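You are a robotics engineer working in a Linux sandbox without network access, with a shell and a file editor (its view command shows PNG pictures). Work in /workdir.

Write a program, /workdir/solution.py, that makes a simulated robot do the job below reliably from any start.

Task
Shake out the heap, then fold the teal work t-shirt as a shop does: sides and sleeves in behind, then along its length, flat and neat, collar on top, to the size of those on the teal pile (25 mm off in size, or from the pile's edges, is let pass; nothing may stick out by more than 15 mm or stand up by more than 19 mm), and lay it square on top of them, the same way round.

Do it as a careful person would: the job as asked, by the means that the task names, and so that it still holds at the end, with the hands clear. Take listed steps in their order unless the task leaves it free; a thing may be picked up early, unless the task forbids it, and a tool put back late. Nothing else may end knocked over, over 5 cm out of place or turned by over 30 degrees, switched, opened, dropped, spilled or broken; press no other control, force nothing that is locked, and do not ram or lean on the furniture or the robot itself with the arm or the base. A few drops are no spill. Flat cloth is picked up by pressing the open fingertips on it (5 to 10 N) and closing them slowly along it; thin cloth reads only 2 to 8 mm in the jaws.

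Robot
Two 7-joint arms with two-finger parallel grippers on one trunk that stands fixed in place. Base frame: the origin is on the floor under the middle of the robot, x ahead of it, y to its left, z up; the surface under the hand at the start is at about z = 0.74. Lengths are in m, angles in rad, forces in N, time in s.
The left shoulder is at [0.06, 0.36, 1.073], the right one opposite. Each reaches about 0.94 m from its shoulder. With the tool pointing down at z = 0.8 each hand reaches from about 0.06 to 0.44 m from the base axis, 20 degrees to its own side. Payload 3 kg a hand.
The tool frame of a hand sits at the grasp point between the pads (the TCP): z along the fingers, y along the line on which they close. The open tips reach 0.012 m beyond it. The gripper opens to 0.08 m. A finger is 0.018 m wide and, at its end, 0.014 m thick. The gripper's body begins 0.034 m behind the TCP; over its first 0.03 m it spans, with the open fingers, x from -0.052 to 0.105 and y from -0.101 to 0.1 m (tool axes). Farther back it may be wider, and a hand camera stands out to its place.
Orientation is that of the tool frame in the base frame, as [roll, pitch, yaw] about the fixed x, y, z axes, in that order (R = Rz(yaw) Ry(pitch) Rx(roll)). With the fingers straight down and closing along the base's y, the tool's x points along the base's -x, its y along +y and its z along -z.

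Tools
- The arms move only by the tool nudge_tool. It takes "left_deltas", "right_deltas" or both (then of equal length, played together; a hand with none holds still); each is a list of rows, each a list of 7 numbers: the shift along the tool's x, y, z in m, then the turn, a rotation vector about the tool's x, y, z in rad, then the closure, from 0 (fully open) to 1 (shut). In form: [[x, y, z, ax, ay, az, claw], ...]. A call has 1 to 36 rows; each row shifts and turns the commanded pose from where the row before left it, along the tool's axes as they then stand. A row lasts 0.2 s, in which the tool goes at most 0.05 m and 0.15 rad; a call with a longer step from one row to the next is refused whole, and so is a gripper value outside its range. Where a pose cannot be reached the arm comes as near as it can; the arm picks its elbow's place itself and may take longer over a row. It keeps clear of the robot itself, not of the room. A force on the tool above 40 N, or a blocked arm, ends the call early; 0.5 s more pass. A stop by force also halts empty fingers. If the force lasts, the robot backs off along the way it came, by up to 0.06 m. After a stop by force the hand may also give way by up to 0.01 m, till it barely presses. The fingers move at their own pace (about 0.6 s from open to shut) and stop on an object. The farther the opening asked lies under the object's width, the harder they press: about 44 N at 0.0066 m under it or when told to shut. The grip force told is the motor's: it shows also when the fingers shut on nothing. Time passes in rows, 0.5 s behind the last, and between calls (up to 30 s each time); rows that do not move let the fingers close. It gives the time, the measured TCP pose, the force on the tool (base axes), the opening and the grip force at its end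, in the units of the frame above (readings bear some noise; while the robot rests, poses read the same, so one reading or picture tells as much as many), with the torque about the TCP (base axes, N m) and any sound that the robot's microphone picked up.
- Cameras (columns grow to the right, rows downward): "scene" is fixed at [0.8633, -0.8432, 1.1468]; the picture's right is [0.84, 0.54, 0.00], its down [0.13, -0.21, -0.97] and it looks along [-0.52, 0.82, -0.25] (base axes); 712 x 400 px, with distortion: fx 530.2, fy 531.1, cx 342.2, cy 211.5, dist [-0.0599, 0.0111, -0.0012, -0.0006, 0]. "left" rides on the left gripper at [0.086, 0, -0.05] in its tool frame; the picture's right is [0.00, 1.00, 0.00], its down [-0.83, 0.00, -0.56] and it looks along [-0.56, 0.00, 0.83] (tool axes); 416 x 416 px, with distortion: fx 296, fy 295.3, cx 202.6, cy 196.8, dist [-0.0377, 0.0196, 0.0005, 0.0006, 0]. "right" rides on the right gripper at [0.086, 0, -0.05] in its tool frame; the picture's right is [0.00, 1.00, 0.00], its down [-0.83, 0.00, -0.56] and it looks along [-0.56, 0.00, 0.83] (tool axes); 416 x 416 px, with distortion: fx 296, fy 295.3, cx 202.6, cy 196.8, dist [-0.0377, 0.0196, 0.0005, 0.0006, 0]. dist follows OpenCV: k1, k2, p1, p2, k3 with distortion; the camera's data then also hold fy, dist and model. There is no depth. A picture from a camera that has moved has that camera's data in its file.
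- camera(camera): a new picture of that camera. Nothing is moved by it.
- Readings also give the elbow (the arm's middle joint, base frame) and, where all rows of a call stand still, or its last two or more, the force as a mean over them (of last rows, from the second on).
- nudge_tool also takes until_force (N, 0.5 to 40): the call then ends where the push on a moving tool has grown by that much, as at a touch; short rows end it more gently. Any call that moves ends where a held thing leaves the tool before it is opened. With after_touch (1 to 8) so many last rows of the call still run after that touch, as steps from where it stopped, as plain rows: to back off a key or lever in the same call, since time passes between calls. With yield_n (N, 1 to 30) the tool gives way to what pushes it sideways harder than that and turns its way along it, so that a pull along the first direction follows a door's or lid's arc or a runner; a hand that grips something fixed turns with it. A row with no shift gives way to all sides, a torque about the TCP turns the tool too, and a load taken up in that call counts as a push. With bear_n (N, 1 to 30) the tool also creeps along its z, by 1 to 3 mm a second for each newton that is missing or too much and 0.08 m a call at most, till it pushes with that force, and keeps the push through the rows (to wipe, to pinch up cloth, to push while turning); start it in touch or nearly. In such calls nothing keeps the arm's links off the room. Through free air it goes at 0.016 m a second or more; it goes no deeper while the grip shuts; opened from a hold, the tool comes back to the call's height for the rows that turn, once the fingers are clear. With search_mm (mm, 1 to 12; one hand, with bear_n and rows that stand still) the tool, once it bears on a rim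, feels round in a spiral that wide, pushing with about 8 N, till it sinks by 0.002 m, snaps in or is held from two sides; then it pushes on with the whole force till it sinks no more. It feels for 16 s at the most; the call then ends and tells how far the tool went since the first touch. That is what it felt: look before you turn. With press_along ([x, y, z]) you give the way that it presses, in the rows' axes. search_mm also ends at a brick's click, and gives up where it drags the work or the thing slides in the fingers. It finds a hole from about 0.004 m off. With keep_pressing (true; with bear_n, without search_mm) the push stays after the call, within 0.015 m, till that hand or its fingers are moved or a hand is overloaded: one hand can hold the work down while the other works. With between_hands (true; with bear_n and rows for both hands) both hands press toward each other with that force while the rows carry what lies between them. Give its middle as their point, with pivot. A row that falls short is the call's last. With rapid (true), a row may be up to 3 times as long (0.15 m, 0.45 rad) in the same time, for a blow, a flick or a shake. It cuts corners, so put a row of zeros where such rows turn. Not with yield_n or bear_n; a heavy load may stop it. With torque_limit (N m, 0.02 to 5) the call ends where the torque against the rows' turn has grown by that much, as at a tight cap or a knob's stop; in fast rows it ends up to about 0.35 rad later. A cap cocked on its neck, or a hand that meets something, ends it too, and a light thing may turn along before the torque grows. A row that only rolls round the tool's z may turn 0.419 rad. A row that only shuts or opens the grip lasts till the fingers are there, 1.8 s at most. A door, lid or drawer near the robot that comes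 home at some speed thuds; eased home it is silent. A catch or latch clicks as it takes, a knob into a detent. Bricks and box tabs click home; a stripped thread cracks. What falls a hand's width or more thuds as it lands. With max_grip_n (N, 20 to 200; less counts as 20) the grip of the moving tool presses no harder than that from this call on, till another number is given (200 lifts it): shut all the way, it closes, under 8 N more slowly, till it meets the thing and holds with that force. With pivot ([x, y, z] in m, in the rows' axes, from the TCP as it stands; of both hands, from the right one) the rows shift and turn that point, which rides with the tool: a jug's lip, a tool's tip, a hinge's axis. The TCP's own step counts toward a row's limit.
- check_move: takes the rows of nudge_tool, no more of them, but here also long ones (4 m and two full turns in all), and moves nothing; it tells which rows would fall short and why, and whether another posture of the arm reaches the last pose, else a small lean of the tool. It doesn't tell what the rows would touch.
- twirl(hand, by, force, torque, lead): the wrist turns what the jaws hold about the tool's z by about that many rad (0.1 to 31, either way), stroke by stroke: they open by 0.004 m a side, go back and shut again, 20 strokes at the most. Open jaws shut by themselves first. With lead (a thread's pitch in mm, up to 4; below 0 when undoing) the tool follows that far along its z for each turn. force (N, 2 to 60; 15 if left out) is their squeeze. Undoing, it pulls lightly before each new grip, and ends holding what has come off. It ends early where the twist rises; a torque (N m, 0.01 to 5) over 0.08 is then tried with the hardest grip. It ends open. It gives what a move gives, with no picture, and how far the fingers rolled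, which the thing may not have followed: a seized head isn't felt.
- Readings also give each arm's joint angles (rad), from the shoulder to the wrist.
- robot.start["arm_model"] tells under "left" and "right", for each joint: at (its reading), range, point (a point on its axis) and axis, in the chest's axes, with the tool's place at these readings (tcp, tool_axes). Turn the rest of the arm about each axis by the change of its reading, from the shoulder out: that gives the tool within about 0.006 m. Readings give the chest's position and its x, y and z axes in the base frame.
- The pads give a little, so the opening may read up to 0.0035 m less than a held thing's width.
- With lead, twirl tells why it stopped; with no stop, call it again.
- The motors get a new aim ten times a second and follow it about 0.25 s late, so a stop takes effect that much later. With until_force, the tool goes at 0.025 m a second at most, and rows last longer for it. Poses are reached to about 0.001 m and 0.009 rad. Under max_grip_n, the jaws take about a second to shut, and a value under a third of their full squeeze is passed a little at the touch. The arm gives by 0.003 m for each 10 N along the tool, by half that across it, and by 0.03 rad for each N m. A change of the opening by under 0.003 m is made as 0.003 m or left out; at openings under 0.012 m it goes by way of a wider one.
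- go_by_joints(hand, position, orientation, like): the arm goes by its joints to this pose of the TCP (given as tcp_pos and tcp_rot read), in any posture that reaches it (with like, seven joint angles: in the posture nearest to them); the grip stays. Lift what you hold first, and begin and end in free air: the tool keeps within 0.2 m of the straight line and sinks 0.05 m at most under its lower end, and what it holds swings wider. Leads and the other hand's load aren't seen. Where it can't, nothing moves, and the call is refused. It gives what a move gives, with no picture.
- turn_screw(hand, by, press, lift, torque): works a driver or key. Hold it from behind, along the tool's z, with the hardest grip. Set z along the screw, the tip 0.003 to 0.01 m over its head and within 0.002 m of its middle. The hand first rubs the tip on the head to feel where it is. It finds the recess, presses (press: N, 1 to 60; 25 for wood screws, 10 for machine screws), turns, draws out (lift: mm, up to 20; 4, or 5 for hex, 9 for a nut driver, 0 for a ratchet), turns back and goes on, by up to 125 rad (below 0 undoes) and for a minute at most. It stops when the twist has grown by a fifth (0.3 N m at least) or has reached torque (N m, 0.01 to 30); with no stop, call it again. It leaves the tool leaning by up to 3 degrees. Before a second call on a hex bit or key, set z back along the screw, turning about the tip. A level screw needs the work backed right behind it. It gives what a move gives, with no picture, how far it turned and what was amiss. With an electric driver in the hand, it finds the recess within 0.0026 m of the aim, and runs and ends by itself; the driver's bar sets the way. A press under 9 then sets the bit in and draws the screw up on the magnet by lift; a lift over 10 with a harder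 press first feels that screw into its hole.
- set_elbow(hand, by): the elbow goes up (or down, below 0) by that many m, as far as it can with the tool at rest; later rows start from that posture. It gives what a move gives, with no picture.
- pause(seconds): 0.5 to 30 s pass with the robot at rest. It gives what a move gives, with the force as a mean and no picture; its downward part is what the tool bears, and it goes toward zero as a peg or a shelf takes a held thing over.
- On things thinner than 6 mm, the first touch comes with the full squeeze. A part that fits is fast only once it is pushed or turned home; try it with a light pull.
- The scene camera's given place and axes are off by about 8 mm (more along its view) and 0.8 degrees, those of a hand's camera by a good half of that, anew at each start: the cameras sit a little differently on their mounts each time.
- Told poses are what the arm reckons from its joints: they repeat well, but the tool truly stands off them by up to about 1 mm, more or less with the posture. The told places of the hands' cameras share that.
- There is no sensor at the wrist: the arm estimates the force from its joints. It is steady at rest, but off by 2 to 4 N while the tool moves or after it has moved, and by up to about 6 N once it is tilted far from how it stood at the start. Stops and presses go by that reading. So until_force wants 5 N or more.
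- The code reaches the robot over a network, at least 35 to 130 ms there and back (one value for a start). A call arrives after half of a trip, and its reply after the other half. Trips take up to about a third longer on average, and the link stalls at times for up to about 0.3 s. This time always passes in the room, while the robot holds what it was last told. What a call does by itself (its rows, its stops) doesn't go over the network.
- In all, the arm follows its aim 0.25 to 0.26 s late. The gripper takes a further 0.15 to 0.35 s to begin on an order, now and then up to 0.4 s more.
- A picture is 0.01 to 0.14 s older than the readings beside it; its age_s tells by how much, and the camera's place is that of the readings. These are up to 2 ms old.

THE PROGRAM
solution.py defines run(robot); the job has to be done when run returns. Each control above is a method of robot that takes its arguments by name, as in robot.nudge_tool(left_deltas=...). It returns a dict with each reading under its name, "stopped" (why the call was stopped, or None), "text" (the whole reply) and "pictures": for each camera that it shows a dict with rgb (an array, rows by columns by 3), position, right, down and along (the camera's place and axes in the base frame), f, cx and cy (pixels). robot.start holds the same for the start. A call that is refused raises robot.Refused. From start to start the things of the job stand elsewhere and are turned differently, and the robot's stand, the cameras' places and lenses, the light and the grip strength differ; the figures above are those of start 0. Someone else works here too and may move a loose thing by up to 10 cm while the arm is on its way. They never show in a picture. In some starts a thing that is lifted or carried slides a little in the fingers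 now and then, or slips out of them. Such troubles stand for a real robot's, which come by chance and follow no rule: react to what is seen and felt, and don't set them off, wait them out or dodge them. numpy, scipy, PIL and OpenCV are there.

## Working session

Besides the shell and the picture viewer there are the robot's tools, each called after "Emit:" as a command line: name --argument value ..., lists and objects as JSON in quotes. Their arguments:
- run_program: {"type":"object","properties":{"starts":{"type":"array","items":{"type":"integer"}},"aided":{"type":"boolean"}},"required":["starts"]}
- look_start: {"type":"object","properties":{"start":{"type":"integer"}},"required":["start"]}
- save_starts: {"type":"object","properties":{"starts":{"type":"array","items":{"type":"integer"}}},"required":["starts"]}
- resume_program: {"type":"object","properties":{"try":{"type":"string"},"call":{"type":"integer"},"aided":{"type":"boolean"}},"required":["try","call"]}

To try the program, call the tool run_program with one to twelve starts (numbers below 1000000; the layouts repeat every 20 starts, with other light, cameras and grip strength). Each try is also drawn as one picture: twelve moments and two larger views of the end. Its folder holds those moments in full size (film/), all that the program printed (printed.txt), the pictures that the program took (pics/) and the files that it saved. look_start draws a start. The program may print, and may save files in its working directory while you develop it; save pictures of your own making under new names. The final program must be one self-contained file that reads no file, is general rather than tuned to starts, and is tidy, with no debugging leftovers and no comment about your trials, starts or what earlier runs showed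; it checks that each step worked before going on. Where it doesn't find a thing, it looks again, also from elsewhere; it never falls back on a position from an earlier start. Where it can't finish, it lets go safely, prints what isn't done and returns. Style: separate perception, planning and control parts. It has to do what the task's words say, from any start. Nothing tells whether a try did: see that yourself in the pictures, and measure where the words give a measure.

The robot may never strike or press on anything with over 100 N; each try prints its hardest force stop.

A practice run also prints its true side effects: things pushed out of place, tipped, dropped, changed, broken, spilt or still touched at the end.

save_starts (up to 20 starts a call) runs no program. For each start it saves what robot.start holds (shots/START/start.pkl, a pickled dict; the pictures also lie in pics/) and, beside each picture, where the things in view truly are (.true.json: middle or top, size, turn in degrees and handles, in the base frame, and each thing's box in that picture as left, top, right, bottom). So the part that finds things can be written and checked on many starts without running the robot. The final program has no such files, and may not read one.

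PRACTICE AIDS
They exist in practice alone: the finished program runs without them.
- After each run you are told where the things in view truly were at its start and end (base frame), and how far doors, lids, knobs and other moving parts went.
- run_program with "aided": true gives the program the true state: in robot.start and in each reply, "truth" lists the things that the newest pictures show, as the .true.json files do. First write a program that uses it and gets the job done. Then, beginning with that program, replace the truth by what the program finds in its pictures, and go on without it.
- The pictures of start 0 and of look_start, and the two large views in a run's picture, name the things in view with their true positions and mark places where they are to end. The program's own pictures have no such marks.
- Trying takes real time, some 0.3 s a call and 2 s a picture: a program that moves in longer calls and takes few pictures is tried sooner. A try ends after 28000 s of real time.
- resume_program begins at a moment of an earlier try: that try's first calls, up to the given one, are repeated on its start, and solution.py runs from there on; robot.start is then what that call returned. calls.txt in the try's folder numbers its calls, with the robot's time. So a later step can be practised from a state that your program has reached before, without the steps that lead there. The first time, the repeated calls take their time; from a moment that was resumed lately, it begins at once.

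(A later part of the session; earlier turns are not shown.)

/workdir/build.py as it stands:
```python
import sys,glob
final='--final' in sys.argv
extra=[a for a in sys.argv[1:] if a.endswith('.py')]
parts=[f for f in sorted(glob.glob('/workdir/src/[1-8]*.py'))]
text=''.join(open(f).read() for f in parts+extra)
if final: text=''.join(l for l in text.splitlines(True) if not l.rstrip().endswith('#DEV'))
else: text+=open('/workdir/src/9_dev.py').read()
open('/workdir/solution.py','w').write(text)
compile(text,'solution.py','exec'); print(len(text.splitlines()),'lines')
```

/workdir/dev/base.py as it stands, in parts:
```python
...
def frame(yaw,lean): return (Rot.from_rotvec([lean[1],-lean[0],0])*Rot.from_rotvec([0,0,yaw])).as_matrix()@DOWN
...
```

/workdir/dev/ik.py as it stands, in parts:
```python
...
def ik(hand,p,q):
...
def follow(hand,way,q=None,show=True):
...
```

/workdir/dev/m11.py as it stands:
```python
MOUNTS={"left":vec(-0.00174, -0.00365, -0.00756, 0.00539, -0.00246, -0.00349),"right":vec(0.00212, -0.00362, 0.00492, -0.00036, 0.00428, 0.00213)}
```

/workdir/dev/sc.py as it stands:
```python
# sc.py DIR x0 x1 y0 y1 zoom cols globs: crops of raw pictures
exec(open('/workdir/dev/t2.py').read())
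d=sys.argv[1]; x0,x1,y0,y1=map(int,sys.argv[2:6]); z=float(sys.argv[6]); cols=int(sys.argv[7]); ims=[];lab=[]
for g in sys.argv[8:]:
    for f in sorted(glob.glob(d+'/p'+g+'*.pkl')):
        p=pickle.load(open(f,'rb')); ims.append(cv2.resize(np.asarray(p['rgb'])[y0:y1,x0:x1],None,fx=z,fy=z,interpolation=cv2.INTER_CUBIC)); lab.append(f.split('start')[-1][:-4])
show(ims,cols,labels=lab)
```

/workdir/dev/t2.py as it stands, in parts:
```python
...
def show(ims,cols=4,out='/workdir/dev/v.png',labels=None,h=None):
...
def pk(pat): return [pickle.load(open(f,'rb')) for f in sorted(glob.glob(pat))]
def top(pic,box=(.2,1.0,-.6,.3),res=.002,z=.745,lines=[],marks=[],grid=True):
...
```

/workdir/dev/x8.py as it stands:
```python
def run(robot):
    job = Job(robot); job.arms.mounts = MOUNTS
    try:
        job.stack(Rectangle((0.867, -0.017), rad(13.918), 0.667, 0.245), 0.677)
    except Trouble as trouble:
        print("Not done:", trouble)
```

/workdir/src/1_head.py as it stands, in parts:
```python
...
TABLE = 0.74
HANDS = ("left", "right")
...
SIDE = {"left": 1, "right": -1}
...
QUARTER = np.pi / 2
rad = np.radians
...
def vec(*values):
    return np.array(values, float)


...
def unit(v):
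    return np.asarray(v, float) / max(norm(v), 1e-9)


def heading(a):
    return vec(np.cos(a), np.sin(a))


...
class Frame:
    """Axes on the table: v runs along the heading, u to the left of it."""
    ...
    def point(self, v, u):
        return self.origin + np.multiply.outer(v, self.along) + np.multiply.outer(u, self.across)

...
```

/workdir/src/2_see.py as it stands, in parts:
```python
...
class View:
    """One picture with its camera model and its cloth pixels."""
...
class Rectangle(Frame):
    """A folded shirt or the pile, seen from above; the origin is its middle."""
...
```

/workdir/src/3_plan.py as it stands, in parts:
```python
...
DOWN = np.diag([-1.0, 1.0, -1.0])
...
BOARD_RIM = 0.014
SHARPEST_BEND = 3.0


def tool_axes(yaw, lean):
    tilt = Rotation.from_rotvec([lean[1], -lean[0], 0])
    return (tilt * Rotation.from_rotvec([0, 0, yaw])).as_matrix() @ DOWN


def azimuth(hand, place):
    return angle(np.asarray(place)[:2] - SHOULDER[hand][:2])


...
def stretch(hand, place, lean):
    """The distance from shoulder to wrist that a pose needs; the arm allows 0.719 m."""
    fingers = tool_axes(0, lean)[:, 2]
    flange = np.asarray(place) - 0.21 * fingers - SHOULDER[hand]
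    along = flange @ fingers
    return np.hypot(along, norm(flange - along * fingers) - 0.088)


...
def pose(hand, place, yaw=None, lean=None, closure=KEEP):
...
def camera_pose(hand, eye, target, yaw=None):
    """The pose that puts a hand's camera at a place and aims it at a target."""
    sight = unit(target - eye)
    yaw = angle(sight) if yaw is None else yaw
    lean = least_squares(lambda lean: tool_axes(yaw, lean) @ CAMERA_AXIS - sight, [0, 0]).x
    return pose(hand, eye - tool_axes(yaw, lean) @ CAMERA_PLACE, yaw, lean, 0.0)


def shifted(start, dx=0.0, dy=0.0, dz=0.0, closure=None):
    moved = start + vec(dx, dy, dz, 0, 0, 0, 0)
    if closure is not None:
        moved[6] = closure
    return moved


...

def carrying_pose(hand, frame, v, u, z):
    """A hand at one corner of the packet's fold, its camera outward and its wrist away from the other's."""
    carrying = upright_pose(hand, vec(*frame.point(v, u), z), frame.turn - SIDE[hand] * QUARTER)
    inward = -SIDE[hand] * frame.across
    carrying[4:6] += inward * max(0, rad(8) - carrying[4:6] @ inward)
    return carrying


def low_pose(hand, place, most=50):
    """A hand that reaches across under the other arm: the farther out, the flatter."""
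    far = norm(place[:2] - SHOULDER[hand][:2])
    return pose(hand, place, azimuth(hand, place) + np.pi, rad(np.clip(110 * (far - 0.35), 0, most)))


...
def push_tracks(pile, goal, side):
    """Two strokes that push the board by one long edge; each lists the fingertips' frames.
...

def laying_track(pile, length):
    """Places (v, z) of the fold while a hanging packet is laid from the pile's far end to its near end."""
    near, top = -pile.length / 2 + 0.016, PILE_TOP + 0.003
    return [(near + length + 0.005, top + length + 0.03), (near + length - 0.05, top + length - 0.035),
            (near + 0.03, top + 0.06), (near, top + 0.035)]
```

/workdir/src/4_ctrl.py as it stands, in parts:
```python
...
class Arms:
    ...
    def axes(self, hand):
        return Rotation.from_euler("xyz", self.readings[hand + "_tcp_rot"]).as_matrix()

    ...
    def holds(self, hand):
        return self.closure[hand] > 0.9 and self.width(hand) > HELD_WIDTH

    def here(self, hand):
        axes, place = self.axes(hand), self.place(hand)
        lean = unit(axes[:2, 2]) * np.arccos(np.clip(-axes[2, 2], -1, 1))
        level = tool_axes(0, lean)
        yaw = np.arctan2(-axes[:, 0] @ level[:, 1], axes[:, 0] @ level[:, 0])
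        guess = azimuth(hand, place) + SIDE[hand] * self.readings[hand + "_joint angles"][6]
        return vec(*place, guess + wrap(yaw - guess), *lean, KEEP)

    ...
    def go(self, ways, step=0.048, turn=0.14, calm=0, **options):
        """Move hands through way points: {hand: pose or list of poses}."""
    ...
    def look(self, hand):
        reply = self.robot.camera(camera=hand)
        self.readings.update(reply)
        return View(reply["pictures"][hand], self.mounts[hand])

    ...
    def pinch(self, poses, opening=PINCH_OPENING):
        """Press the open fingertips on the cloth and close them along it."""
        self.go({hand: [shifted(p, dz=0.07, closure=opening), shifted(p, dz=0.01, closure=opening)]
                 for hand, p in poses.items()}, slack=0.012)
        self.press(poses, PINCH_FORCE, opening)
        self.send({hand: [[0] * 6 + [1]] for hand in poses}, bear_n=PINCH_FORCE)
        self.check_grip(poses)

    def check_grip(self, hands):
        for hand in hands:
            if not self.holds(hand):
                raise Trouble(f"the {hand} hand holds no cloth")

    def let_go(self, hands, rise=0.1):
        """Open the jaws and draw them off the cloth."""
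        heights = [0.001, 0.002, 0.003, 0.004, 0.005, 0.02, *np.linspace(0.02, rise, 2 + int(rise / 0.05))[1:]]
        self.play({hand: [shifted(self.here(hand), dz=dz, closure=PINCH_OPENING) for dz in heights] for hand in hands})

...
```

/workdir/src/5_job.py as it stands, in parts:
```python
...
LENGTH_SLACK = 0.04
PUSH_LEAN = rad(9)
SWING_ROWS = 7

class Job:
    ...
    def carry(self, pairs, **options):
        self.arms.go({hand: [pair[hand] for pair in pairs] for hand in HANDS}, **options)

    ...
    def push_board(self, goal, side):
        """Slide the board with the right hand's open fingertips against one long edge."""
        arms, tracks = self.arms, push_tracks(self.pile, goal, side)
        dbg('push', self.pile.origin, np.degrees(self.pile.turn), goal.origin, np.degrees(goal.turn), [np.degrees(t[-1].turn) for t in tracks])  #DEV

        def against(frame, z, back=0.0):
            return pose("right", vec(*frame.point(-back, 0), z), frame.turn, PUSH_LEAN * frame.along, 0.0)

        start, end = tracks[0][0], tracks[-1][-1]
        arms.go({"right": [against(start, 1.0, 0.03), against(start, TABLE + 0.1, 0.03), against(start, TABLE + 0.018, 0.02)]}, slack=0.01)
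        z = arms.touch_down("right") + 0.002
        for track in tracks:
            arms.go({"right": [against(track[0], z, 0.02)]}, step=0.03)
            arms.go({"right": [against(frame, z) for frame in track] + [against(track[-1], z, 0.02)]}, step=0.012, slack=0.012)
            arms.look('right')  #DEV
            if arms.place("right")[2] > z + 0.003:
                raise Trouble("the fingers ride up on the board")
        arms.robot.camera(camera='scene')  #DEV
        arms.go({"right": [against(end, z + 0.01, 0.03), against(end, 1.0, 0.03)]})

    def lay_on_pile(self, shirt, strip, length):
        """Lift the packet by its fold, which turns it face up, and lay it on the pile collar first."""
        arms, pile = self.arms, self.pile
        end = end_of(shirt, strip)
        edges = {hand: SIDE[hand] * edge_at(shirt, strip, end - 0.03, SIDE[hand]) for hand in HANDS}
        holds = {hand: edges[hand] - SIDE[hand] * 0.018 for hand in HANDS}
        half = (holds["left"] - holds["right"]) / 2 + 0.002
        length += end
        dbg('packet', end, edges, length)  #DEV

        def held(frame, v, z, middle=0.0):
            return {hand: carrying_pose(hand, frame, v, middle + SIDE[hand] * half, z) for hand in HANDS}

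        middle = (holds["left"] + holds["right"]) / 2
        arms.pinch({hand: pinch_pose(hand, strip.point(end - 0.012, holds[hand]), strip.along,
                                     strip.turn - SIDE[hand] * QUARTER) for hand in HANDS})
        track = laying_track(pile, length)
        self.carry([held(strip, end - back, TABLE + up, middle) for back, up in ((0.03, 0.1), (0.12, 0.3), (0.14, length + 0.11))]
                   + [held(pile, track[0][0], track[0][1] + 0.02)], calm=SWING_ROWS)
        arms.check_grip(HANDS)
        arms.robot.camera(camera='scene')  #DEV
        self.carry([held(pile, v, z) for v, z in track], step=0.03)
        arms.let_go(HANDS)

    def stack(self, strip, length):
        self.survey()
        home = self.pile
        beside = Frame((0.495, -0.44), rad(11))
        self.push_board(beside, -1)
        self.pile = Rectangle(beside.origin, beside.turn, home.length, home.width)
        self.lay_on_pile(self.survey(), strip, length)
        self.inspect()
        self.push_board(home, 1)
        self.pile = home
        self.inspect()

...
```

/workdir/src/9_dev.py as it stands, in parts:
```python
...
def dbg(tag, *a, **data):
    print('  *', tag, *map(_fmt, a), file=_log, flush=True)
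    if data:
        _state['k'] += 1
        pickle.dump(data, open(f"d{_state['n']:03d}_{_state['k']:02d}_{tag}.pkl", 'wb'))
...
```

```bash
cd /workdir; cat runs/027_start11/log.txt | tail -n +28 | cut -c1-230
```

```text
#12 camera scene {'own_corners': [[0.436, -0.049, 0.791], [0.477, -0.21, 0.775], [0.371, -0.231, 0.758], [0.394, -0.124, 0.763]], 'neck': [0.247, -0.17, 0.712], 'top_z': 0.808, 'lies_open': 0.24}
#13 push_board<stack t=264.2 real=35  
    r p=[ 0.634 -0.611  1.   ] F=[1.7, -1.3, -0.2] w=0.0796 q=[-0.5, 0.4, 0.1, 1.8, 0.1, 1.1, -2.3]
#14 survey<stack t=267.4 real=38  
    l p=[0.471 0.011 1.35 ] F=[-1.2, 0.2, 0.8] w=0.0796 q=[0.4, 0.1, 0.2, 1.2, 0.3, 2.0, 0.7] 
    r p=[ 0.469 -0.422  1.349] F=[0.7, -2.0, -0.5] w=0.0796 q=[-0.4, -0.2, 0.2, 1.5, -0.0, 2.1, -0.2]
#15 camera left {'own_corners': [[0.436, -0.049, 0.791], [0.477, -0.21, 0.775], [0.371, -0.231, 0.758], [0.394, -0.124, 0.763]], 'neck': [0.247, -0.17, 0.712], 'top_z': 0.808, 'lies_open': 0.24}
#16 camera right {'own_corners': [[0.436, -0.049, 0.791], [0.477, -0.21, 0.775], [0.371, -0.231, 0.758], [0.394, -0.124, 0.763]], 'neck': [0.247, -0.17, 0.712], 'top_z': 0.808, 'lies_open': 0.24}
  * shirt [ 0.491 -0.436] 0.192 0.078
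  * packet -0.308 {left: 0.128, right: -0.117} 0.369
#17 pinch<lay_on_pile t=271.6 real=52  
    l p=[0.531 0.01  0.764] F=[0.2, 0.2, 2.1] w=0.0498 q=[0.4, 0.6, 0.2, 2.0, -0.2, 0.5, -0.5] 
    r p=[ 0.579 -0.19   0.762] F=[0.6, -2.0, 0.0] w=0.0498 q=[0.0, 0.6, 0.2, 2.2, -0.3, 0.4, -1.3]
#18 press<pinch t=272.6 real=63  
    l p=[0.531 0.01  0.762] F=[0.6, 0.0, 5.8] w=0.0496 q=[0.4, 0.7, 0.2, 2.0, -0.2, 0.5, -0.5] 
    r p=[ 0.58 -0.19  0.76] F=[1.4, -2.5, 4.6] w=0.0498 q=[0.0, 0.6, 0.2, 2.2, -0.3, 0.4, -1.3]
#19 pinch<lay_on_pile t=274.2 real=84  
    l p=[0.532 0.01  0.762] F=[2.1, 0.5, 5.5] w=0.0056 q=[0.5, 0.7, 0.2, 2.0, -0.2, 0.5, -0.5] 
    r p=[ 0.58 -0.19  0.76] F=[1.4, -0.6, 7.4] w=0.0073 q=[0.0, 0.6, 0.2, 2.2, -0.3, 0.4, -1.3]
#20 carry<lay_on_pile t=280.0 real=182  
    l p=[ 0.68  -0.291  1.204] F=[1.4, 2.2, 1.8] w=0.004 q=[0.6, 0.8, 0.3, 0.9, -0.4, 0.5, -0.4] 
    r p=[ 0.719 -0.499  1.204] F=[-0.2, 0.9, -1.1] w=0.0069 q=[-0.4, 0.5, 0.2, 1.1, 0.0, 1.7, -2.0]
#21 camera scene {'own_corners': [[0.653, -0.253, 0.886], [0.692, -0.451, 0.91], [0.716, -0.424, 0.931], [0.69, -0.333, 0.895]], 'neck': [0.71, -0.388, 0.85], 'top_z': 1.217, 'lies_open': 0.09}
#22 carry<lay_on_pile t=284.8 real=278  
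    l p=[ 0.314 -0.362  0.823] F=[0.8, 0.2, 0.9] w=0.0037 q=[1.0, 1.0, 0.3, 1.3, -0.4, 0.8, 0.0] 
    r p=[ 0.352 -0.571  0.823] F=[4.6, -0.2, 1.9] w=0.007 q=[-0.7, 0.1, 0.0, 2.8, 0.2, 0.4, -2.6]
#23 let_go<lay_on_pile t=287.8 real=305  
    l p=[ 0.313 -0.362  0.922] F=[1.2, 1.6, -0.1] w=0.0498 q=[0.7, 0.9, 0.7, 1.3, -0.7, 1.0, 0.2] 
    r p=[ 0.352 -0.571  0.923] F=[1.7, -2.0, 0.0] w=0.0496 q=[-0.7, -0.2, 0.1, 2.8, 0.2, 0.7, -2.5]
#24 inspect<stack t=291.0 real=308  
    l p=[0.401 0.1   1.2  ] F=[1.0, -0.2, 0.8] w=0.0498 q=[-0.1, -0.5, 0.6, 2.2, 0.3, 1.4, -0.3] 
    r p=[ 0.451 -0.446  1.222] F=[0.0, -0.4, -0.7] w=0.0777 q=[-0.9, -0.3, 0.6, 1.9, 0.0, 1.8, -0.5]
    TRUE {'name': 'folded teal t-shirt', 'centre': [0.497, -0.433, 0.778], 'size': [0.286, 0.372, 0.02], 'yaw': -78.0, 'tilt': 0, 'foot_top_z': [0.769, 0.788]}
#25 camera right {'own_corners': [[0.561, -0.272, 0.776], [0.583, -0.482, 0.8], [0.593, -0.468, 0.806], [0.608, -0.337, 0.792]], 'neck': [0.67, -0.424, 0.79], 'top_z': 0.832, 'lies_open': 0.32}
  * pile [ 0.495 -0.428] 11.000
#26 camera scene {'own_corners': [[0.561, -0.272, 0.776], [0.583, -0.482, 0.8], [0.593, -0.468, 0.806], [0.608, -0.337, 0.792]], 'neck': [0.67, -0.424, 0.79], 'top_z': 0.832, 'lies_open': 0.32}
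  * push [ 0.495 -0.428] 11.000 [ 0.485 -0.737] 6.390 [-102.313, -83.610]
#27 push_board<stack t=295.5 real=318  
    r p=[ 0.554 -0.228  0.757] F=[0.8, -0.2, 1.9] w=0.0777 q=[-1.9, -0.8, 2.3, 2.2, 0.9, 0.5, 1.1]
#28 press<touch_down t=297.8 real=337  
    r p=[ 0.555 -0.228  0.753] F=[0.1, 1.5, 6.3] w=0.08 q=[-1.9, -0.8, 2.4, 2.2, 0.9, 0.5, 1.1]
#29 push_board<stack t=298.6 real=343  
    r p=[ 0.555 -0.229  0.754] F=[0.3, 1.1, 1.9] w=0.08 q=[-1.9, -0.8, 2.4, 2.2, 0.9, 0.5, 1.1]
#30 push_board<stack t=304.0 real=389  
    r p=[ 0.628 -0.425  0.756] F=[-1.2, -2.4, 0.2] w=0.08 q=[-2.3, -1.0, 2.3, 2.0, 0.9, 0.7, 1.2]
    TRUE {'name': 'folded teal t-shirt', 'centre': [0.498, -0.581, 0.778], 'size': [0.286, 0.372, 0.02], 'yaw': -100.0, 'tilt': 0, 'foot_top_z': [0.769, 0.788]}
    TRUE {'name': 'laundry board', 'centre': [0.497, -0.587, 0.744], 'size': [0.31, 0.37, 0.009], 'yaw': -101.0, 'tilt': 0, 'foot_top_z': [0.74, 0.749]}
    TRUE {'name': 'folded teal t-shirt', 'centre': [0.501, -0.59, 0.758], 'size': [0.286, 0.372, 0.02], 'yaw': -102.0, 'tilt': 0, 'foot_top_z': [0.745, 0.771]}
#31 camera right {'own_corners': [[0.617, -0.455, 0.774], [0.559, -0.659, 0.8], [0.574, -0.649, 0.806], [0.636, -0.534, 0.791]], 'neck': [0.662, -0.637, 0.79], 'top_z': 0.832, 'lies_open': 0.31}
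#32 push_board<stack t=305.9 real=409  
    r p=[ 0.465 -0.388  0.756] F=[2.3, -1.7, 0.8] w=0.08 q=[-2.1, -0.7, 2.3, 2.5, 1.1, 0.4, 1.0]
#33 push_board<stack t=310.5 real=454  
    r p=[ 0.396 -0.564  0.755] F=[0.3, -1.7, 1.3] w=0.08 q=[-2.4, -0.7, 2.3, 2.6, 1.5, 0.4, -0.0]
    TRUE {'name': 'folded teal t-shirt', 'centre': [0.488, -0.733, 0.758], 'size': [0.286, 0.372, 0.02], 'yaw': -85.0, 'tilt': 0, 'foot_top_z': [0.745, 0.771]}
    TRUE {'name': 'folded teal t-shirt', 'centre': [0.484, -0.736, 0.778], 'size': [0.286, 0.372, 0.02], 'yaw': -83.0, 'tilt': 0, 'foot_top_z': [0.769, 0.788]}
    TRUE {'name': 'laundry board', 'centre': [0.484, -0.738, 0.744], 'size': [0.31, 0.37, 0.009], 'yaw': -84.0, 'tilt': 0, 'foot_top_z': [0.74, 0.749]}
#34 camera right {'own_corners': [[0.504, -0.581, 0.77], [0.565, -0.787, 0.8], [0.575, -0.768, 0.803], [0.549, -0.608, 0.794]], 'neck': [0.623, -0.693, 0.79], 'top_z': 0.834, 'lies_open': 0.28}
#35 camera scene {'own_corners': [[0.505, -0.581, 0.77], [0.565, -0.787, 0.8], [0.575, -0.768, 0.803], [0.549, -0.608, 0.794]], 'neck': [0.623, -0.693, 0.79], 'top_z': 0.834, 'lies_open': 0.28}
#36 push_board<stack t=312.6 real=478  
    r p=[ 0.395 -0.553  1.   ] F=[0.7, 1.0, 0.8] w=0.08 q=[-1.5, -0.8, 1.1, 2.7, 0.8, 1.0, 0.4]
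#37 inspect<stack t=315.7 real=481  
    l p=[0.401 0.1   1.2  ] F=[1.1, 0.3, 1.0] w=0.0498 q=[-0.1, -0.5, 0.6, 2.2, 0.3, 1.4, -0.3] 
    r p=[ 0.446 -0.742  1.221] F=[-0.2, 0.1, -0.7] w=0.08 q=[-1.7, 0.3, 1.3, 1.5, -0.5, 1.9, -0.6]
    TRUE {'name': 'folded teal t-shirt', 'centre': [0.484, -0.736, 0.778], 'size': [0.286, 0.372, 0.02], 'yaw': -83.0, 'tilt': 0, 'foot_top_z': [0.769, 0.788]}
#38 camera right {'own_corners': [[0.522, -0.584, 0.766], [0.565, -0.787, 0.8], [0.575, -0.768, 0.803], [0.554, -0.607, 0.79]], 'neck': [0.624, -0.695, 0.79], 'top_z': 0.834, 'lies_open': 0.29}
  * pile [ 0.465 -0.733] 6.390
#39 camera scene {'own_corners': [[0.522, -0.584, 0.766], [0.565, -0.787, 0.8], [0.575, -0.768, 0.803], [0.554, -0.607, 0.79]], 'neck': [0.624, -0.695, 0.79], 'top_z': 0.834, 'lies_open': 0.29}
```

View /workdir/runs/027_start11/film.png

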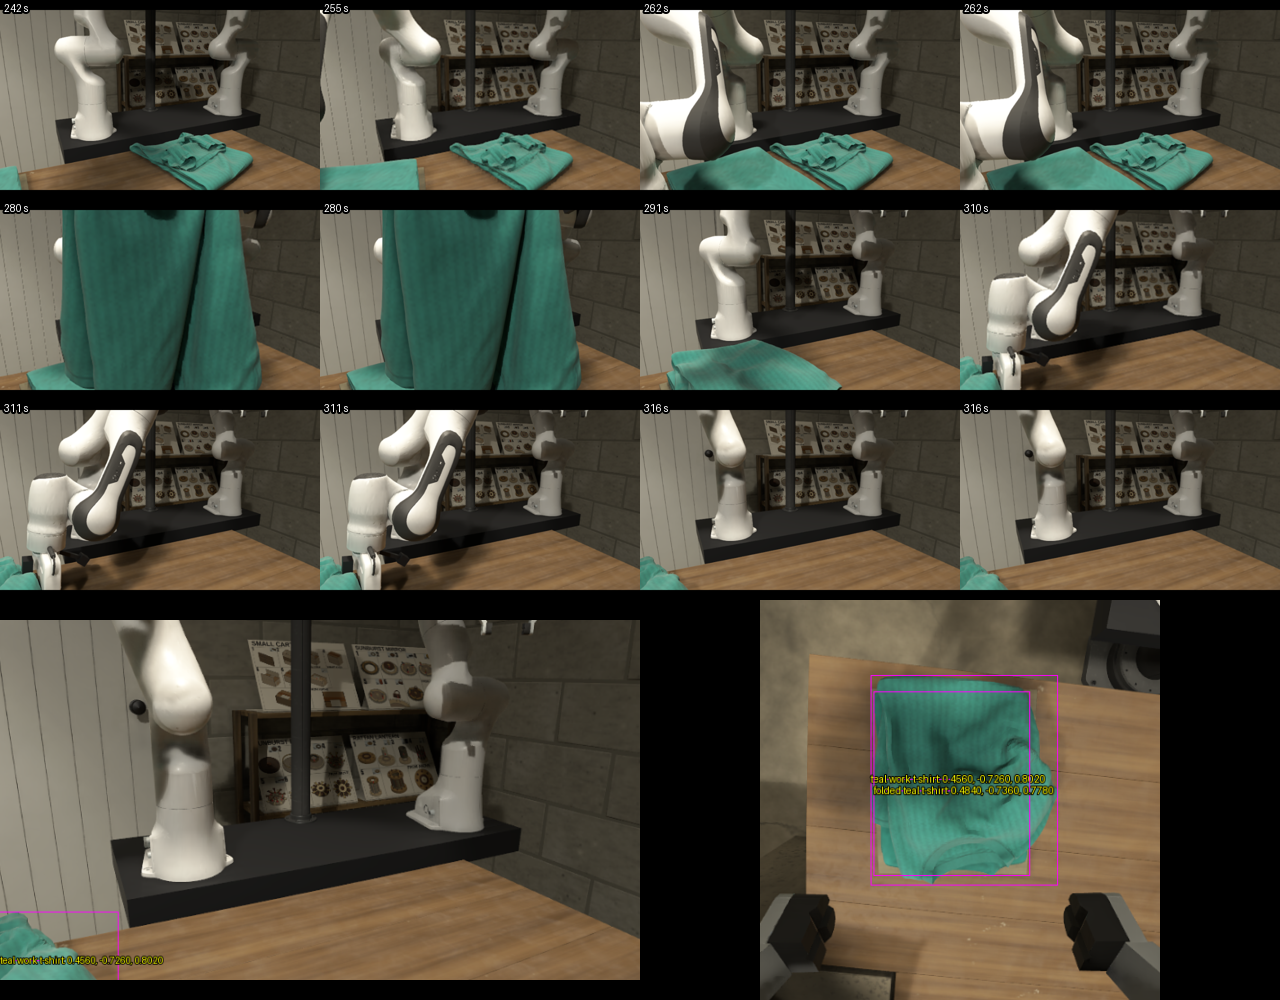

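```bash
cd /workdir; python3 dev/sc.py runs/027_start11 0 416 0 416 1.9 2 '*inspect_right'
```

```text
(no output)
```

View /workdir/dev/v.png

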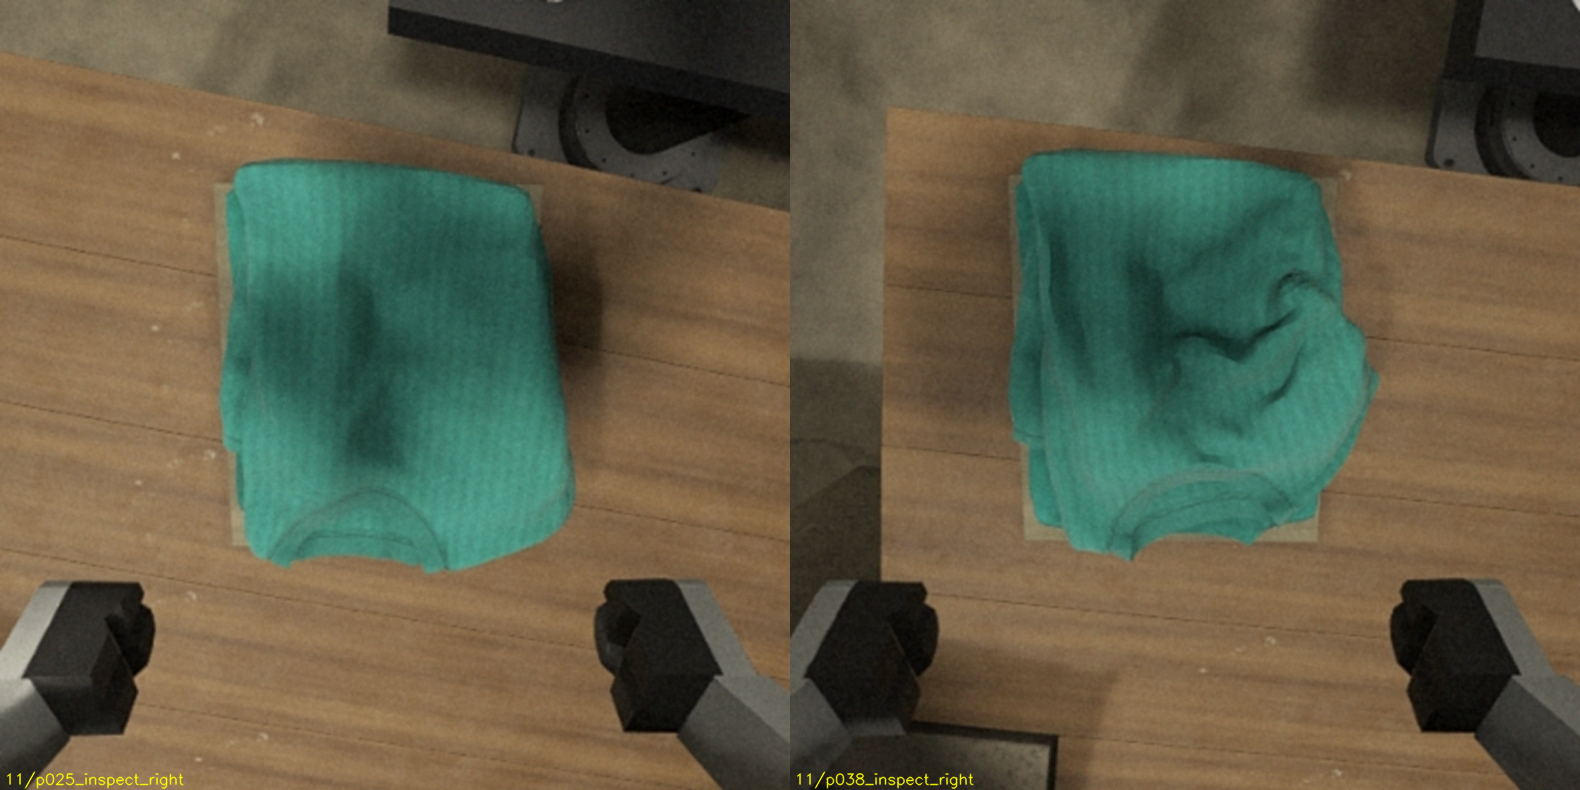

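```bash
cd /workdir; python3 - <<'E'
exec(open('/workdir/dev/t2.py').read())
exec(open('/workdir/dev/m11.py').read())
ims=[];lab=[]
for f in ['runs/022_start11/p022*','runs/024_start11/p021*','runs/027_start11/p021*','runs/027_start11/p026*']:
    p=pk(f)[0]; im=np.clip(np.asarray(p['rgb'])[:, :600]*1.5,0,255).astype(np.uint8); ims.append(im); lab.append(f[5:])
p=pk('runs/027_start11/p015*')[0]; ims.append(top(View(p,MOUNTS['left']),(.18,.66,-.38,.1),res=.0012,z=.76)); lab.append('packet')
p=pk('runs/021_start11/p002*')[0]; ims.append(top(View(p,MOUNTS['left']),(.18,.66,-.38,.1),res=.0012,z=.755)); lab.append('strip')
show(ims,3,labels=lab)
E
```

```text
(no output)
```

View /workdir/dev/v.png

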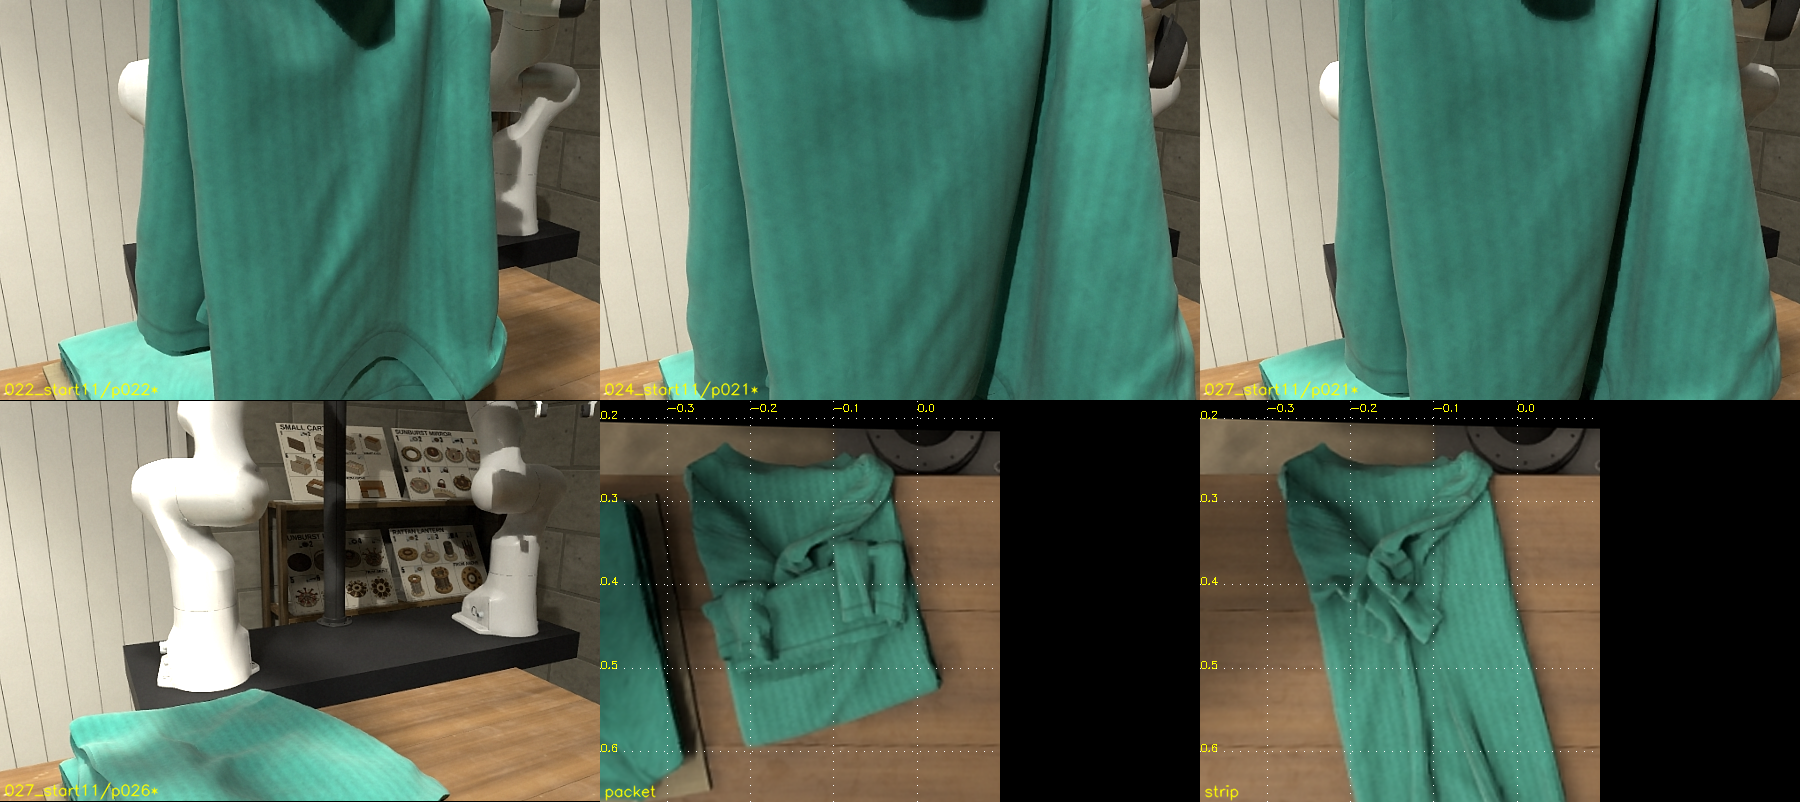

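```bash
cd /workdir; cat > dev/k4.py <<'E'
def run(robot):
    job = Job(robot); arms = job.arms
    for hand, place, yaw, leans in (('left', (0.6, 0.06), -50, (0, 20, 25, 30, 35, 40)), ('left', (0.82, 0.05), -202, (-30, -40, -45, -50, -55))):
        for lean in leans:
            p = pose(hand, vec(*place, TABLE + 0.045), rad(yaw), rad(lean) * heading(rad(yaw)), 0.0)
            try:
                arms.go({hand: [shifted(p, dz=0.05), p]})
                arms.go({hand: shifted(p, dz=-0.04)}, step=0.002, slack=1, until_force=6)
                dbg('touch', lean, arms.place(hand)[2] - TABLE, 0.012 * np.cos(rad(lean)) + 0.009 * abs(np.sin(rad(lean))), arms.readings[hand + '_wrist_torque'])
                arms.go({hand: shifted(p, dz=0.05)})
            except Trouble as t: dbg('t', t)
        arms.go({hand: shifted(p, dz=0.2)})
    arms.go({'right': camera_pose('right', vec(0.55, -0.25, 1.1), arms.place('left') + vec(-0.05, 0, 0.05))})
    for yaw in (-200, -110):
        arms.go({'left': pose('left', vec(0.7, 0.05, 1.0), rad(yaw), 0, 0.0)}); arms.look('right')
E
python3 build.py dev/k4.py
```

```text
1032 lines
```

Emit:
run_program --starts '[11]' --aided true

```text
start 11: the program ran to its end; ended at 87 s after 40 calls; force stops 0; side effects: none; picture: runs/028_start11/film.png
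truly, at the start (base frame, m): teal work t-shirt middle [0.519, -0.235, 0.781], its own corners (two of the hem, then the upper outer ends) [[0.424, -0.248, 0.749], [0.527, -0.213, 0.741], [0.433, -0.342, 0.748], [0.444, -0.171, 0.741]], the middle of its top edge [0.625, -0.269, 0.744], 12% lying open; folded teal t-shirt middle [0.489, -0.74, 0.778], turned -83.0 degrees; folded teal t-shirt middle [0.494, -0.74, 0.758], turned -86.0 degrees; laundry board middle [0.49, -0.745, 0.744], turned -84.0 degrees
truly, at the end (base frame, m): teal work t-shirt middle [0.519, -0.235, 0.781], its own corners (two of the hem, then the upper outer ends) [[0.424, -0.248, 0.749], [0.527, -0.213, 0.741], [0.433, -0.342, 0.748], [0.444, -0.171, 0.741]], the middle of its top edge [0.625, -0.269, 0.744], 12% lying open
```

```bash
cd /workdir; grep "\*\|NOTE" runs/028_start11/log.txt | cut -c1-200; python3 dev/sc.py runs/028_start11 0 416 0 416 1.9 2 '*right'
```

```text
  * SHORT left 0.007 [ 0.6    0.06   0.745 -0.873  0.     0.     0.   ]
  * touch 0 0.012 0.012 [0.020, 0.030, 0.120]
  * SHORT left 0.010 [ 0.6    0.06   0.745 -0.873  0.224 -0.267  0.   ]
  * touch 20 0.014 0.014 [-0.090, 0.160, 0.070]
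  * SHORT left 0.010 [ 0.6    0.06   0.745 -0.873  0.28  -0.334  0.   ]
  * touch 25 0.015 0.015 [0.230, 0.200, -0.010]
  * SHORT left 0.010 [ 0.6    0.06   0.745 -0.873  0.337 -0.401  0.   ]
  * touch 30 0.015 0.015 [0.060, 0.250, 0.090]
  * SHORT left 0.010 [ 0.6    0.06   0.745 -0.873  0.393 -0.468  0.   ]
  * touch 35 0.015 0.015 [0.000, 0.190, -0.040]
  * SHORT left 0.018 [ 0.6    0.06   0.745 -0.873  0.449 -0.535  0.   ]
  * touch 40 0.023 0.015 [0.010, 0.380, -0.220]
  * SHORT left 0.010 [ 0.82   0.05   0.745 -3.526  0.485 -0.196  0.   ]
  * touch -30 0.015 0.015 [-0.110, 0.180, -0.090]
  * SHORT left 0.010 [ 0.82   0.05   0.745 -3.526  0.647 -0.262  0.   ]
  * touch -40 0.015 0.015 [-0.140, 0.160, -0.060]
  * SHORT left 0.010 [ 0.82   0.05   0.745 -3.526  0.728 -0.294  0.   ]
  * touch -45 0.015 0.015 [-0.130, 0.070, -0.120]
  * SHORT left 0.010 [ 0.82   0.05   0.745 -3.526  0.809 -0.327  0.   ]
  * touch -50 0.015 0.015 [-0.230, 0.120, -0.160]
  * SHORT left 0.011 [ 0.82   0.05   0.745 -3.526  0.89  -0.36   0.   ]
  * touch -55 0.016 0.014 [-0.030, 0.150, -0.220]
```

View /workdir/dev/v.png

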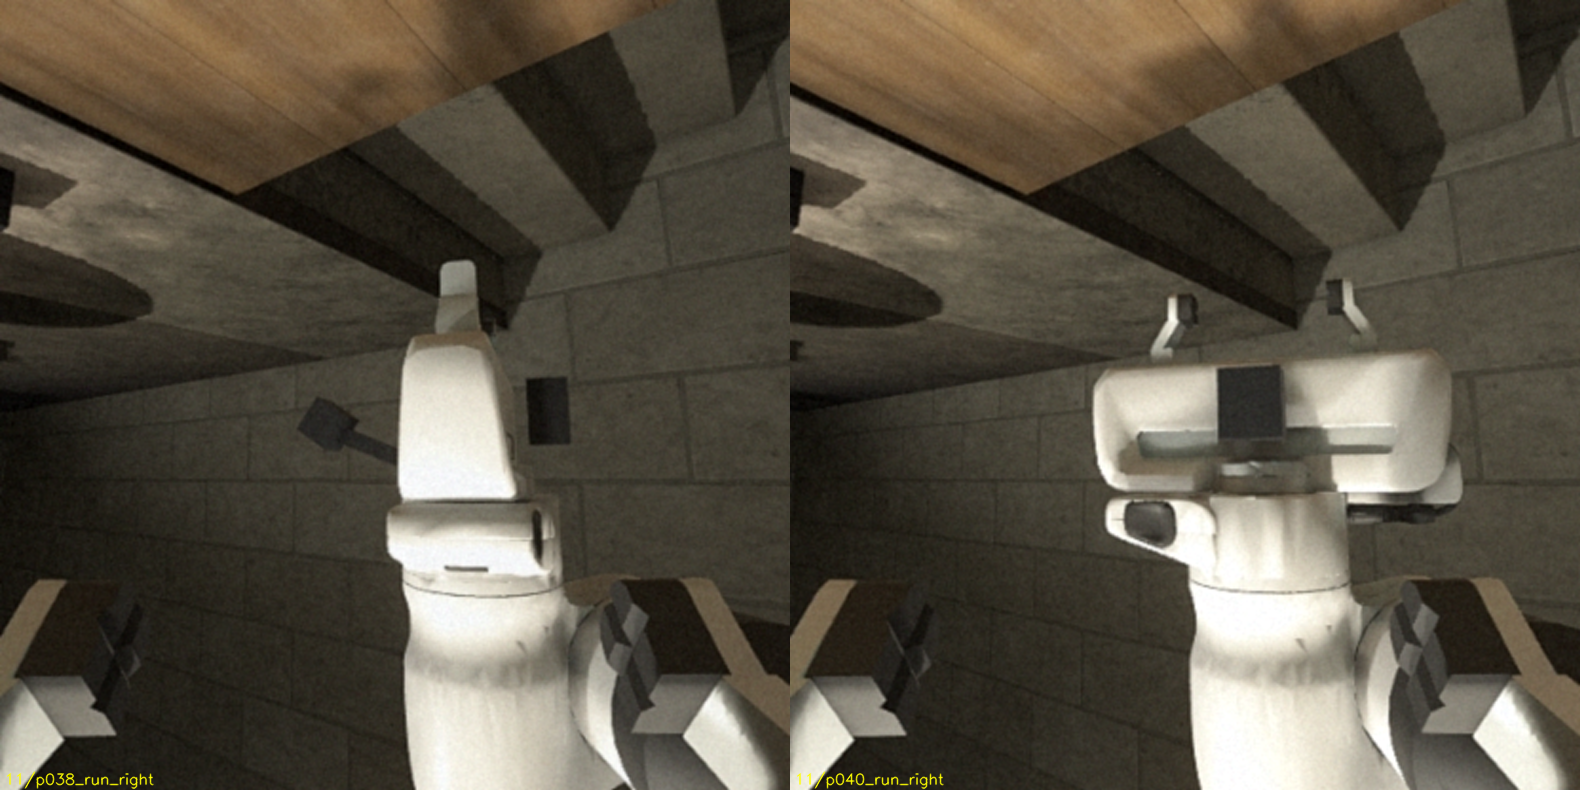

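```bash
cd /workdir; python3 - <<'E'
p='src/3_plan.py'; s=open(p).read()
a=s.index('def carrying_pose('); b=s.index('def low_pose(')
s=s[:a]+'''def carrying_poses(frame, v, holds, z):
    """Both hands at the corners of the packet's fold.

    A turn within the hanging cloth would pleat it, so each keeps its lean along the fold; both swing about the fold."""
    for swing in rad(np.arange(0, 61, 3)):
        poses = {}
        for hand, u in holds.items():
            leaning = tool_axes(frame.turn - SIDE[hand] * QUARTER, -SIDE[hand] * CARRY_LEAN[hand] * frame.across)
            yaw, lean = yaw_and_lean(tool_axes(0, swing * frame.along) @ DOWN @ leaning)
            poses[hand] = pose(hand, vec(*frame.point(v, u), z), yaw, lean)
        if all(stretch(hand, p[:3], p[4:6]) < 0.712 for hand, p in poses.items()):
            break
    return poses


'''+s[b:]
s=s.replace('''def azimuth(''','''def yaw_and_lean(axes):
    lean = unit(axes[:2, 2]) * np.arccos(np.clip(-axes[2, 2], -1, 1))
    level = tool_axes(0, lean)
    return np.arctan2(-axes[:, 0] @ level[:, 1], axes[:, 0] @ level[:, 0]), lean


def azimuth(''')
s=s.replace("SHARPEST_BEND = 3.0\n","SHARPEST_BEND = 3.0\nCARRY_LEAN = {\"left\": rad(35), \"right\": 0.0}\n")
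open(p,'w').write(s)
p='src/4_ctrl.py'; s=open(p).read()
a=s.index('        axes, place = self.axes(hand), self.place(hand)'); b=s.index('        guess = azimuth(')
s=s[:a]+'''        place, (yaw, lean) = self.place(hand), yaw_and_lean(self.axes(hand))
'''+s[b:]
open(p,'w').write(s)
p='src/5_job.py'; s=open(p).read()
a=s.index('        half = (holds["left"]'); b=s.index('    def stack(')
s=s[:a]+'''        half = (holds["left"] - holds["right"]) / 2 + 0.002
        length += end
        dbg('packet', end, edges, length)  #DEV
        arms.pinch(carrying_poses(strip, end - 0.012, holds, TABLE + 0.014))
        track, centred = laying_track(pile, length), {hand: SIDE[hand] * half for hand in HANDS}
        self.carry([carrying_poses(strip, end - back, holds, TABLE + up) for back, up in ((0.03, 0.1), (0.12, 0.3), (0.14, length + 0.11))]
                   + [carrying_poses(pile, track[0][0], centred, track[0][1] + 0.01)], calm=SWING_ROWS)
        arms.check_grip(HANDS)
        arms.robot.camera(camera='scene')  #DEV
        self.carry([carrying_poses(pile, v, centred, z) for v, z in track], step=0.03)
        arms.let_go(HANDS)

'''+s[b:]
s=s.replace('''            return pose("right", vec(*frame.point(-back, 0), z), frame.turn, PUSH_LEAN * frame.along, 0.0)
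''','''            return pushing_pose(frame, back, z, side > 0)
''').replace("PUSH_LEAN = rad(9)\n","")
s=s.replace("TABLE + 0.018, 0.02)]}","TABLE + 0.019, 0.02)]}")
open(p,'w').write(s)
p='src/3_plan.py'; s=open(p).read()
s=s.replace('''def laying_track(''','''def pushing_pose(frame, back, z, flat):
    """The open right hand at the board's edge: nearly upright, or flat so that its palm stays off the shirt on top."""
    yaw, lean = (frame.turn + np.pi, rad(49)) if flat else (frame.turn, rad(9))
    return pose("right", vec(*frame.point(-back, 0), z), yaw, lean * frame.along, 0.0)


def laying_track(''')
s=s.replace("(near + 0.03, top + 0.06), (near, top + 0.035)]","(near + length / 2 - 0.01, top + length / 2 + 0.012), (near + 0.03, top + 0.06), (near, top + 0.035)]")
open(p,'w').write(s)
E
cat > dev/t4.py <<'E'
exec(open('/workdir/dev/ik.py').read())
strip=Frame((0.867, -0.017), rad(13.918)); pile=Rectangle((0.495,-0.44),rad(11),.355,.282); H={'left':.12,'right':-.12}
w=[carrying_poses(strip,-.32,H,z) for z in (.9,.755,1.2)]+[carrying_poses(pile,v,H,z) for v,z in laying_track(pile,.36)]
for h in HANDS: follow(h,[p[h] for p in w])
for home in (Frame((.47,-.75),rad(5)),Frame((.53,-.66),rad(-15))):
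    tr=push_tracks(pile,home,1)
    follow('right',[pose('right',vec(.45,-.44,1.2),0),pushing_pose(tr[0][0],.03,1.0,True)]+[pushing_pose(f,0,.757,True) for t in tr for f in t[::2]])
E
python3 dev/t4.py; python3 build.py dev/m11.py dev/x8.py
```

```text
left [0.528 0.023 0.9  ] yaw  -76 lean  35 [-0.    0.33  0.65  2.3   1.07  0.23 -1.76] err 0.000
left [0.528 0.023 0.755] yaw  -76 lean  35 [-0.14  0.89  0.84  2.1   1.33 -0.12 -2.33] err 0.000
left [0.528 0.023 1.2  ] yaw  -76 lean  35 [-0.01 -0.21  0.5   2.09  0.7   0.91 -1.17] err 0.000
left [ 0.672 -0.283  1.178] yaw  -88 lean  43 [ 0.63  0.89  0.4   0.78 -0.4   0.77 -0.58] err 0.000
left [ 0.618 -0.294  1.113] yaw  -79 lean  35 [ 0.52  0.9   0.58  0.91 -0.15  0.89 -0.53] err 0.000
left [ 0.48  -0.321  0.98 ] yaw  -79 lean  35 [ 0.56  0.74  0.54  1.55 -0.19  0.37 -0.35] err 0.000
left [ 0.343 -0.347  0.848] yaw  -79 lean  35 [ 0.91  0.83  0.27  1.72 -0.28  0.03 -0.06] err 0.000
left [ 0.314 -0.353  0.823] yaw  -79 lean  35 [ 1.01  0.86  0.2   1.72 -0.28 -0.02 -0.  ] err 0.000
right [ 0.585 -0.21   0.9  ] yaw  104 lean   0 [ 0.1   0.25  0.18  2.23 -0.07  0.66 -1.49] err 0.000
right [ 0.585 -0.21   0.755] yaw  104 lean   0 [ 0.15  0.59  0.11  2.19 -0.17  0.37 -1.42] err 0.000
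right [ 0.585 -0.21   1.2  ] yaw  104 lean   0 [ 0.06 -0.05  0.21  1.8   0.01  1.39 -1.54] err 0.000
right [ 0.718 -0.519  1.178] yaw  101 lean  27 [-0.21  0.13 -0.07  1.77  0.29  0.84 -2.19] err 0.000
right [ 0.664 -0.529  1.113] yaw  101 lean   0 [-0.18  0.22 -0.1   1.68  0.02  1.25 -2.05] err 0.000
right [ 0.526 -0.556  0.98 ] yaw  101 lean   0 [-0.24 -0.   -0.16  2.33 -0.    0.82 -2.16] err 0.000
right [ 0.389 -0.583  0.848] yaw  101 lean   0 [-0.33  0.05 -0.26  2.74  0.03  0.36 -2.38] err 0.000
right [ 0.359 -0.589  0.823] yaw  101 lean   0 [-0.37  0.09 -0.26  2.79  0.1   0.26 -2.48] err 0.000
right [ 0.45 -0.44  1.2 ] yaw   -0 lean   0 [-0.25 -0.51  0.04  2.25  0.02  1.41 -0.22] err 0.000
right [ 0.566 -0.229  1.   ] yaw  101 lean  49 [ 0.04  0.2   0.5   2.1  -0.91  1.38 -0.79] err 0.000
right [ 0.572 -0.258  0.757] yaw  101 lean  49 [ 0.08  0.71  0.35  2.03 -1.24  1.18 -0.42] err 0.000
right [ 0.618 -0.358  0.757] yaw   88 lean  49 [-0.04  0.77  0.27  1.89 -1.15  1.19 -0.49] err 0.000
right [ 0.639 -0.467  0.757] yaw   74 lean  49 [-0.16  0.83  0.2   1.75 -1.07  1.21 -0.55] err 0.000
right [ 0.456 -0.416  0.757] yaw   74 lean  49 [-0.15  0.53  0.26  2.36 -1.11  1.08 -0.23] err 0.000
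right [ 0.41  -0.501  0.757] yaw   85 lean  49 [-0.24  0.43  0.12  2.56 -1.49  0.91 -0.19] err 0.000
right [ 0.38  -0.594  0.757] yaw   95 lean  49 [-0.37  0.41 -0.05  2.61 -1.98  0.78 -0.13] err 0.000
right [ 0.45 -0.44  1.2 ] yaw   -0 lean   0 [-0.25 -0.51  0.04  2.25  0.02  1.41 -0.22] err 0.000
right [ 0.486 -0.244  1.   ] yaw  101 lean  49 [ 0.01 -0.04  0.54  2.37 -0.8   1.3  -0.78] err 0.000
right [ 0.491 -0.274  0.757] yaw  101 lean  49 [ 0.04  0.6   0.4   2.29 -1.27  1.14 -0.28] err 0.000
right [ 0.51  -0.329  0.757] yaw   98 lean  49 [-0.03  0.59  0.34  2.28 -1.3   1.09 -0.31] err 0.000
right [ 0.526 -0.385  0.757] yaw   94 lean  49 [-0.1   0.59  0.28  2.26 -1.33  1.05 -0.35] err 0.000
right [ 0.608 -0.379  0.757] yaw   94 lean  49 [-0.09  0.72  0.27  2.   -1.29  1.11 -0.49] err 0.000
right [ 0.634 -0.453  0.757] yaw   85 lean  49 [-0.17  0.78  0.23  1.86 -1.21  1.13 -0.55] err 0.000
right [ 0.648 -0.531  0.757] yaw   75 lean  49 [-0.24  0.85  0.18  1.72 -1.13  1.16 -0.61] err 0.000
1034 lines
```

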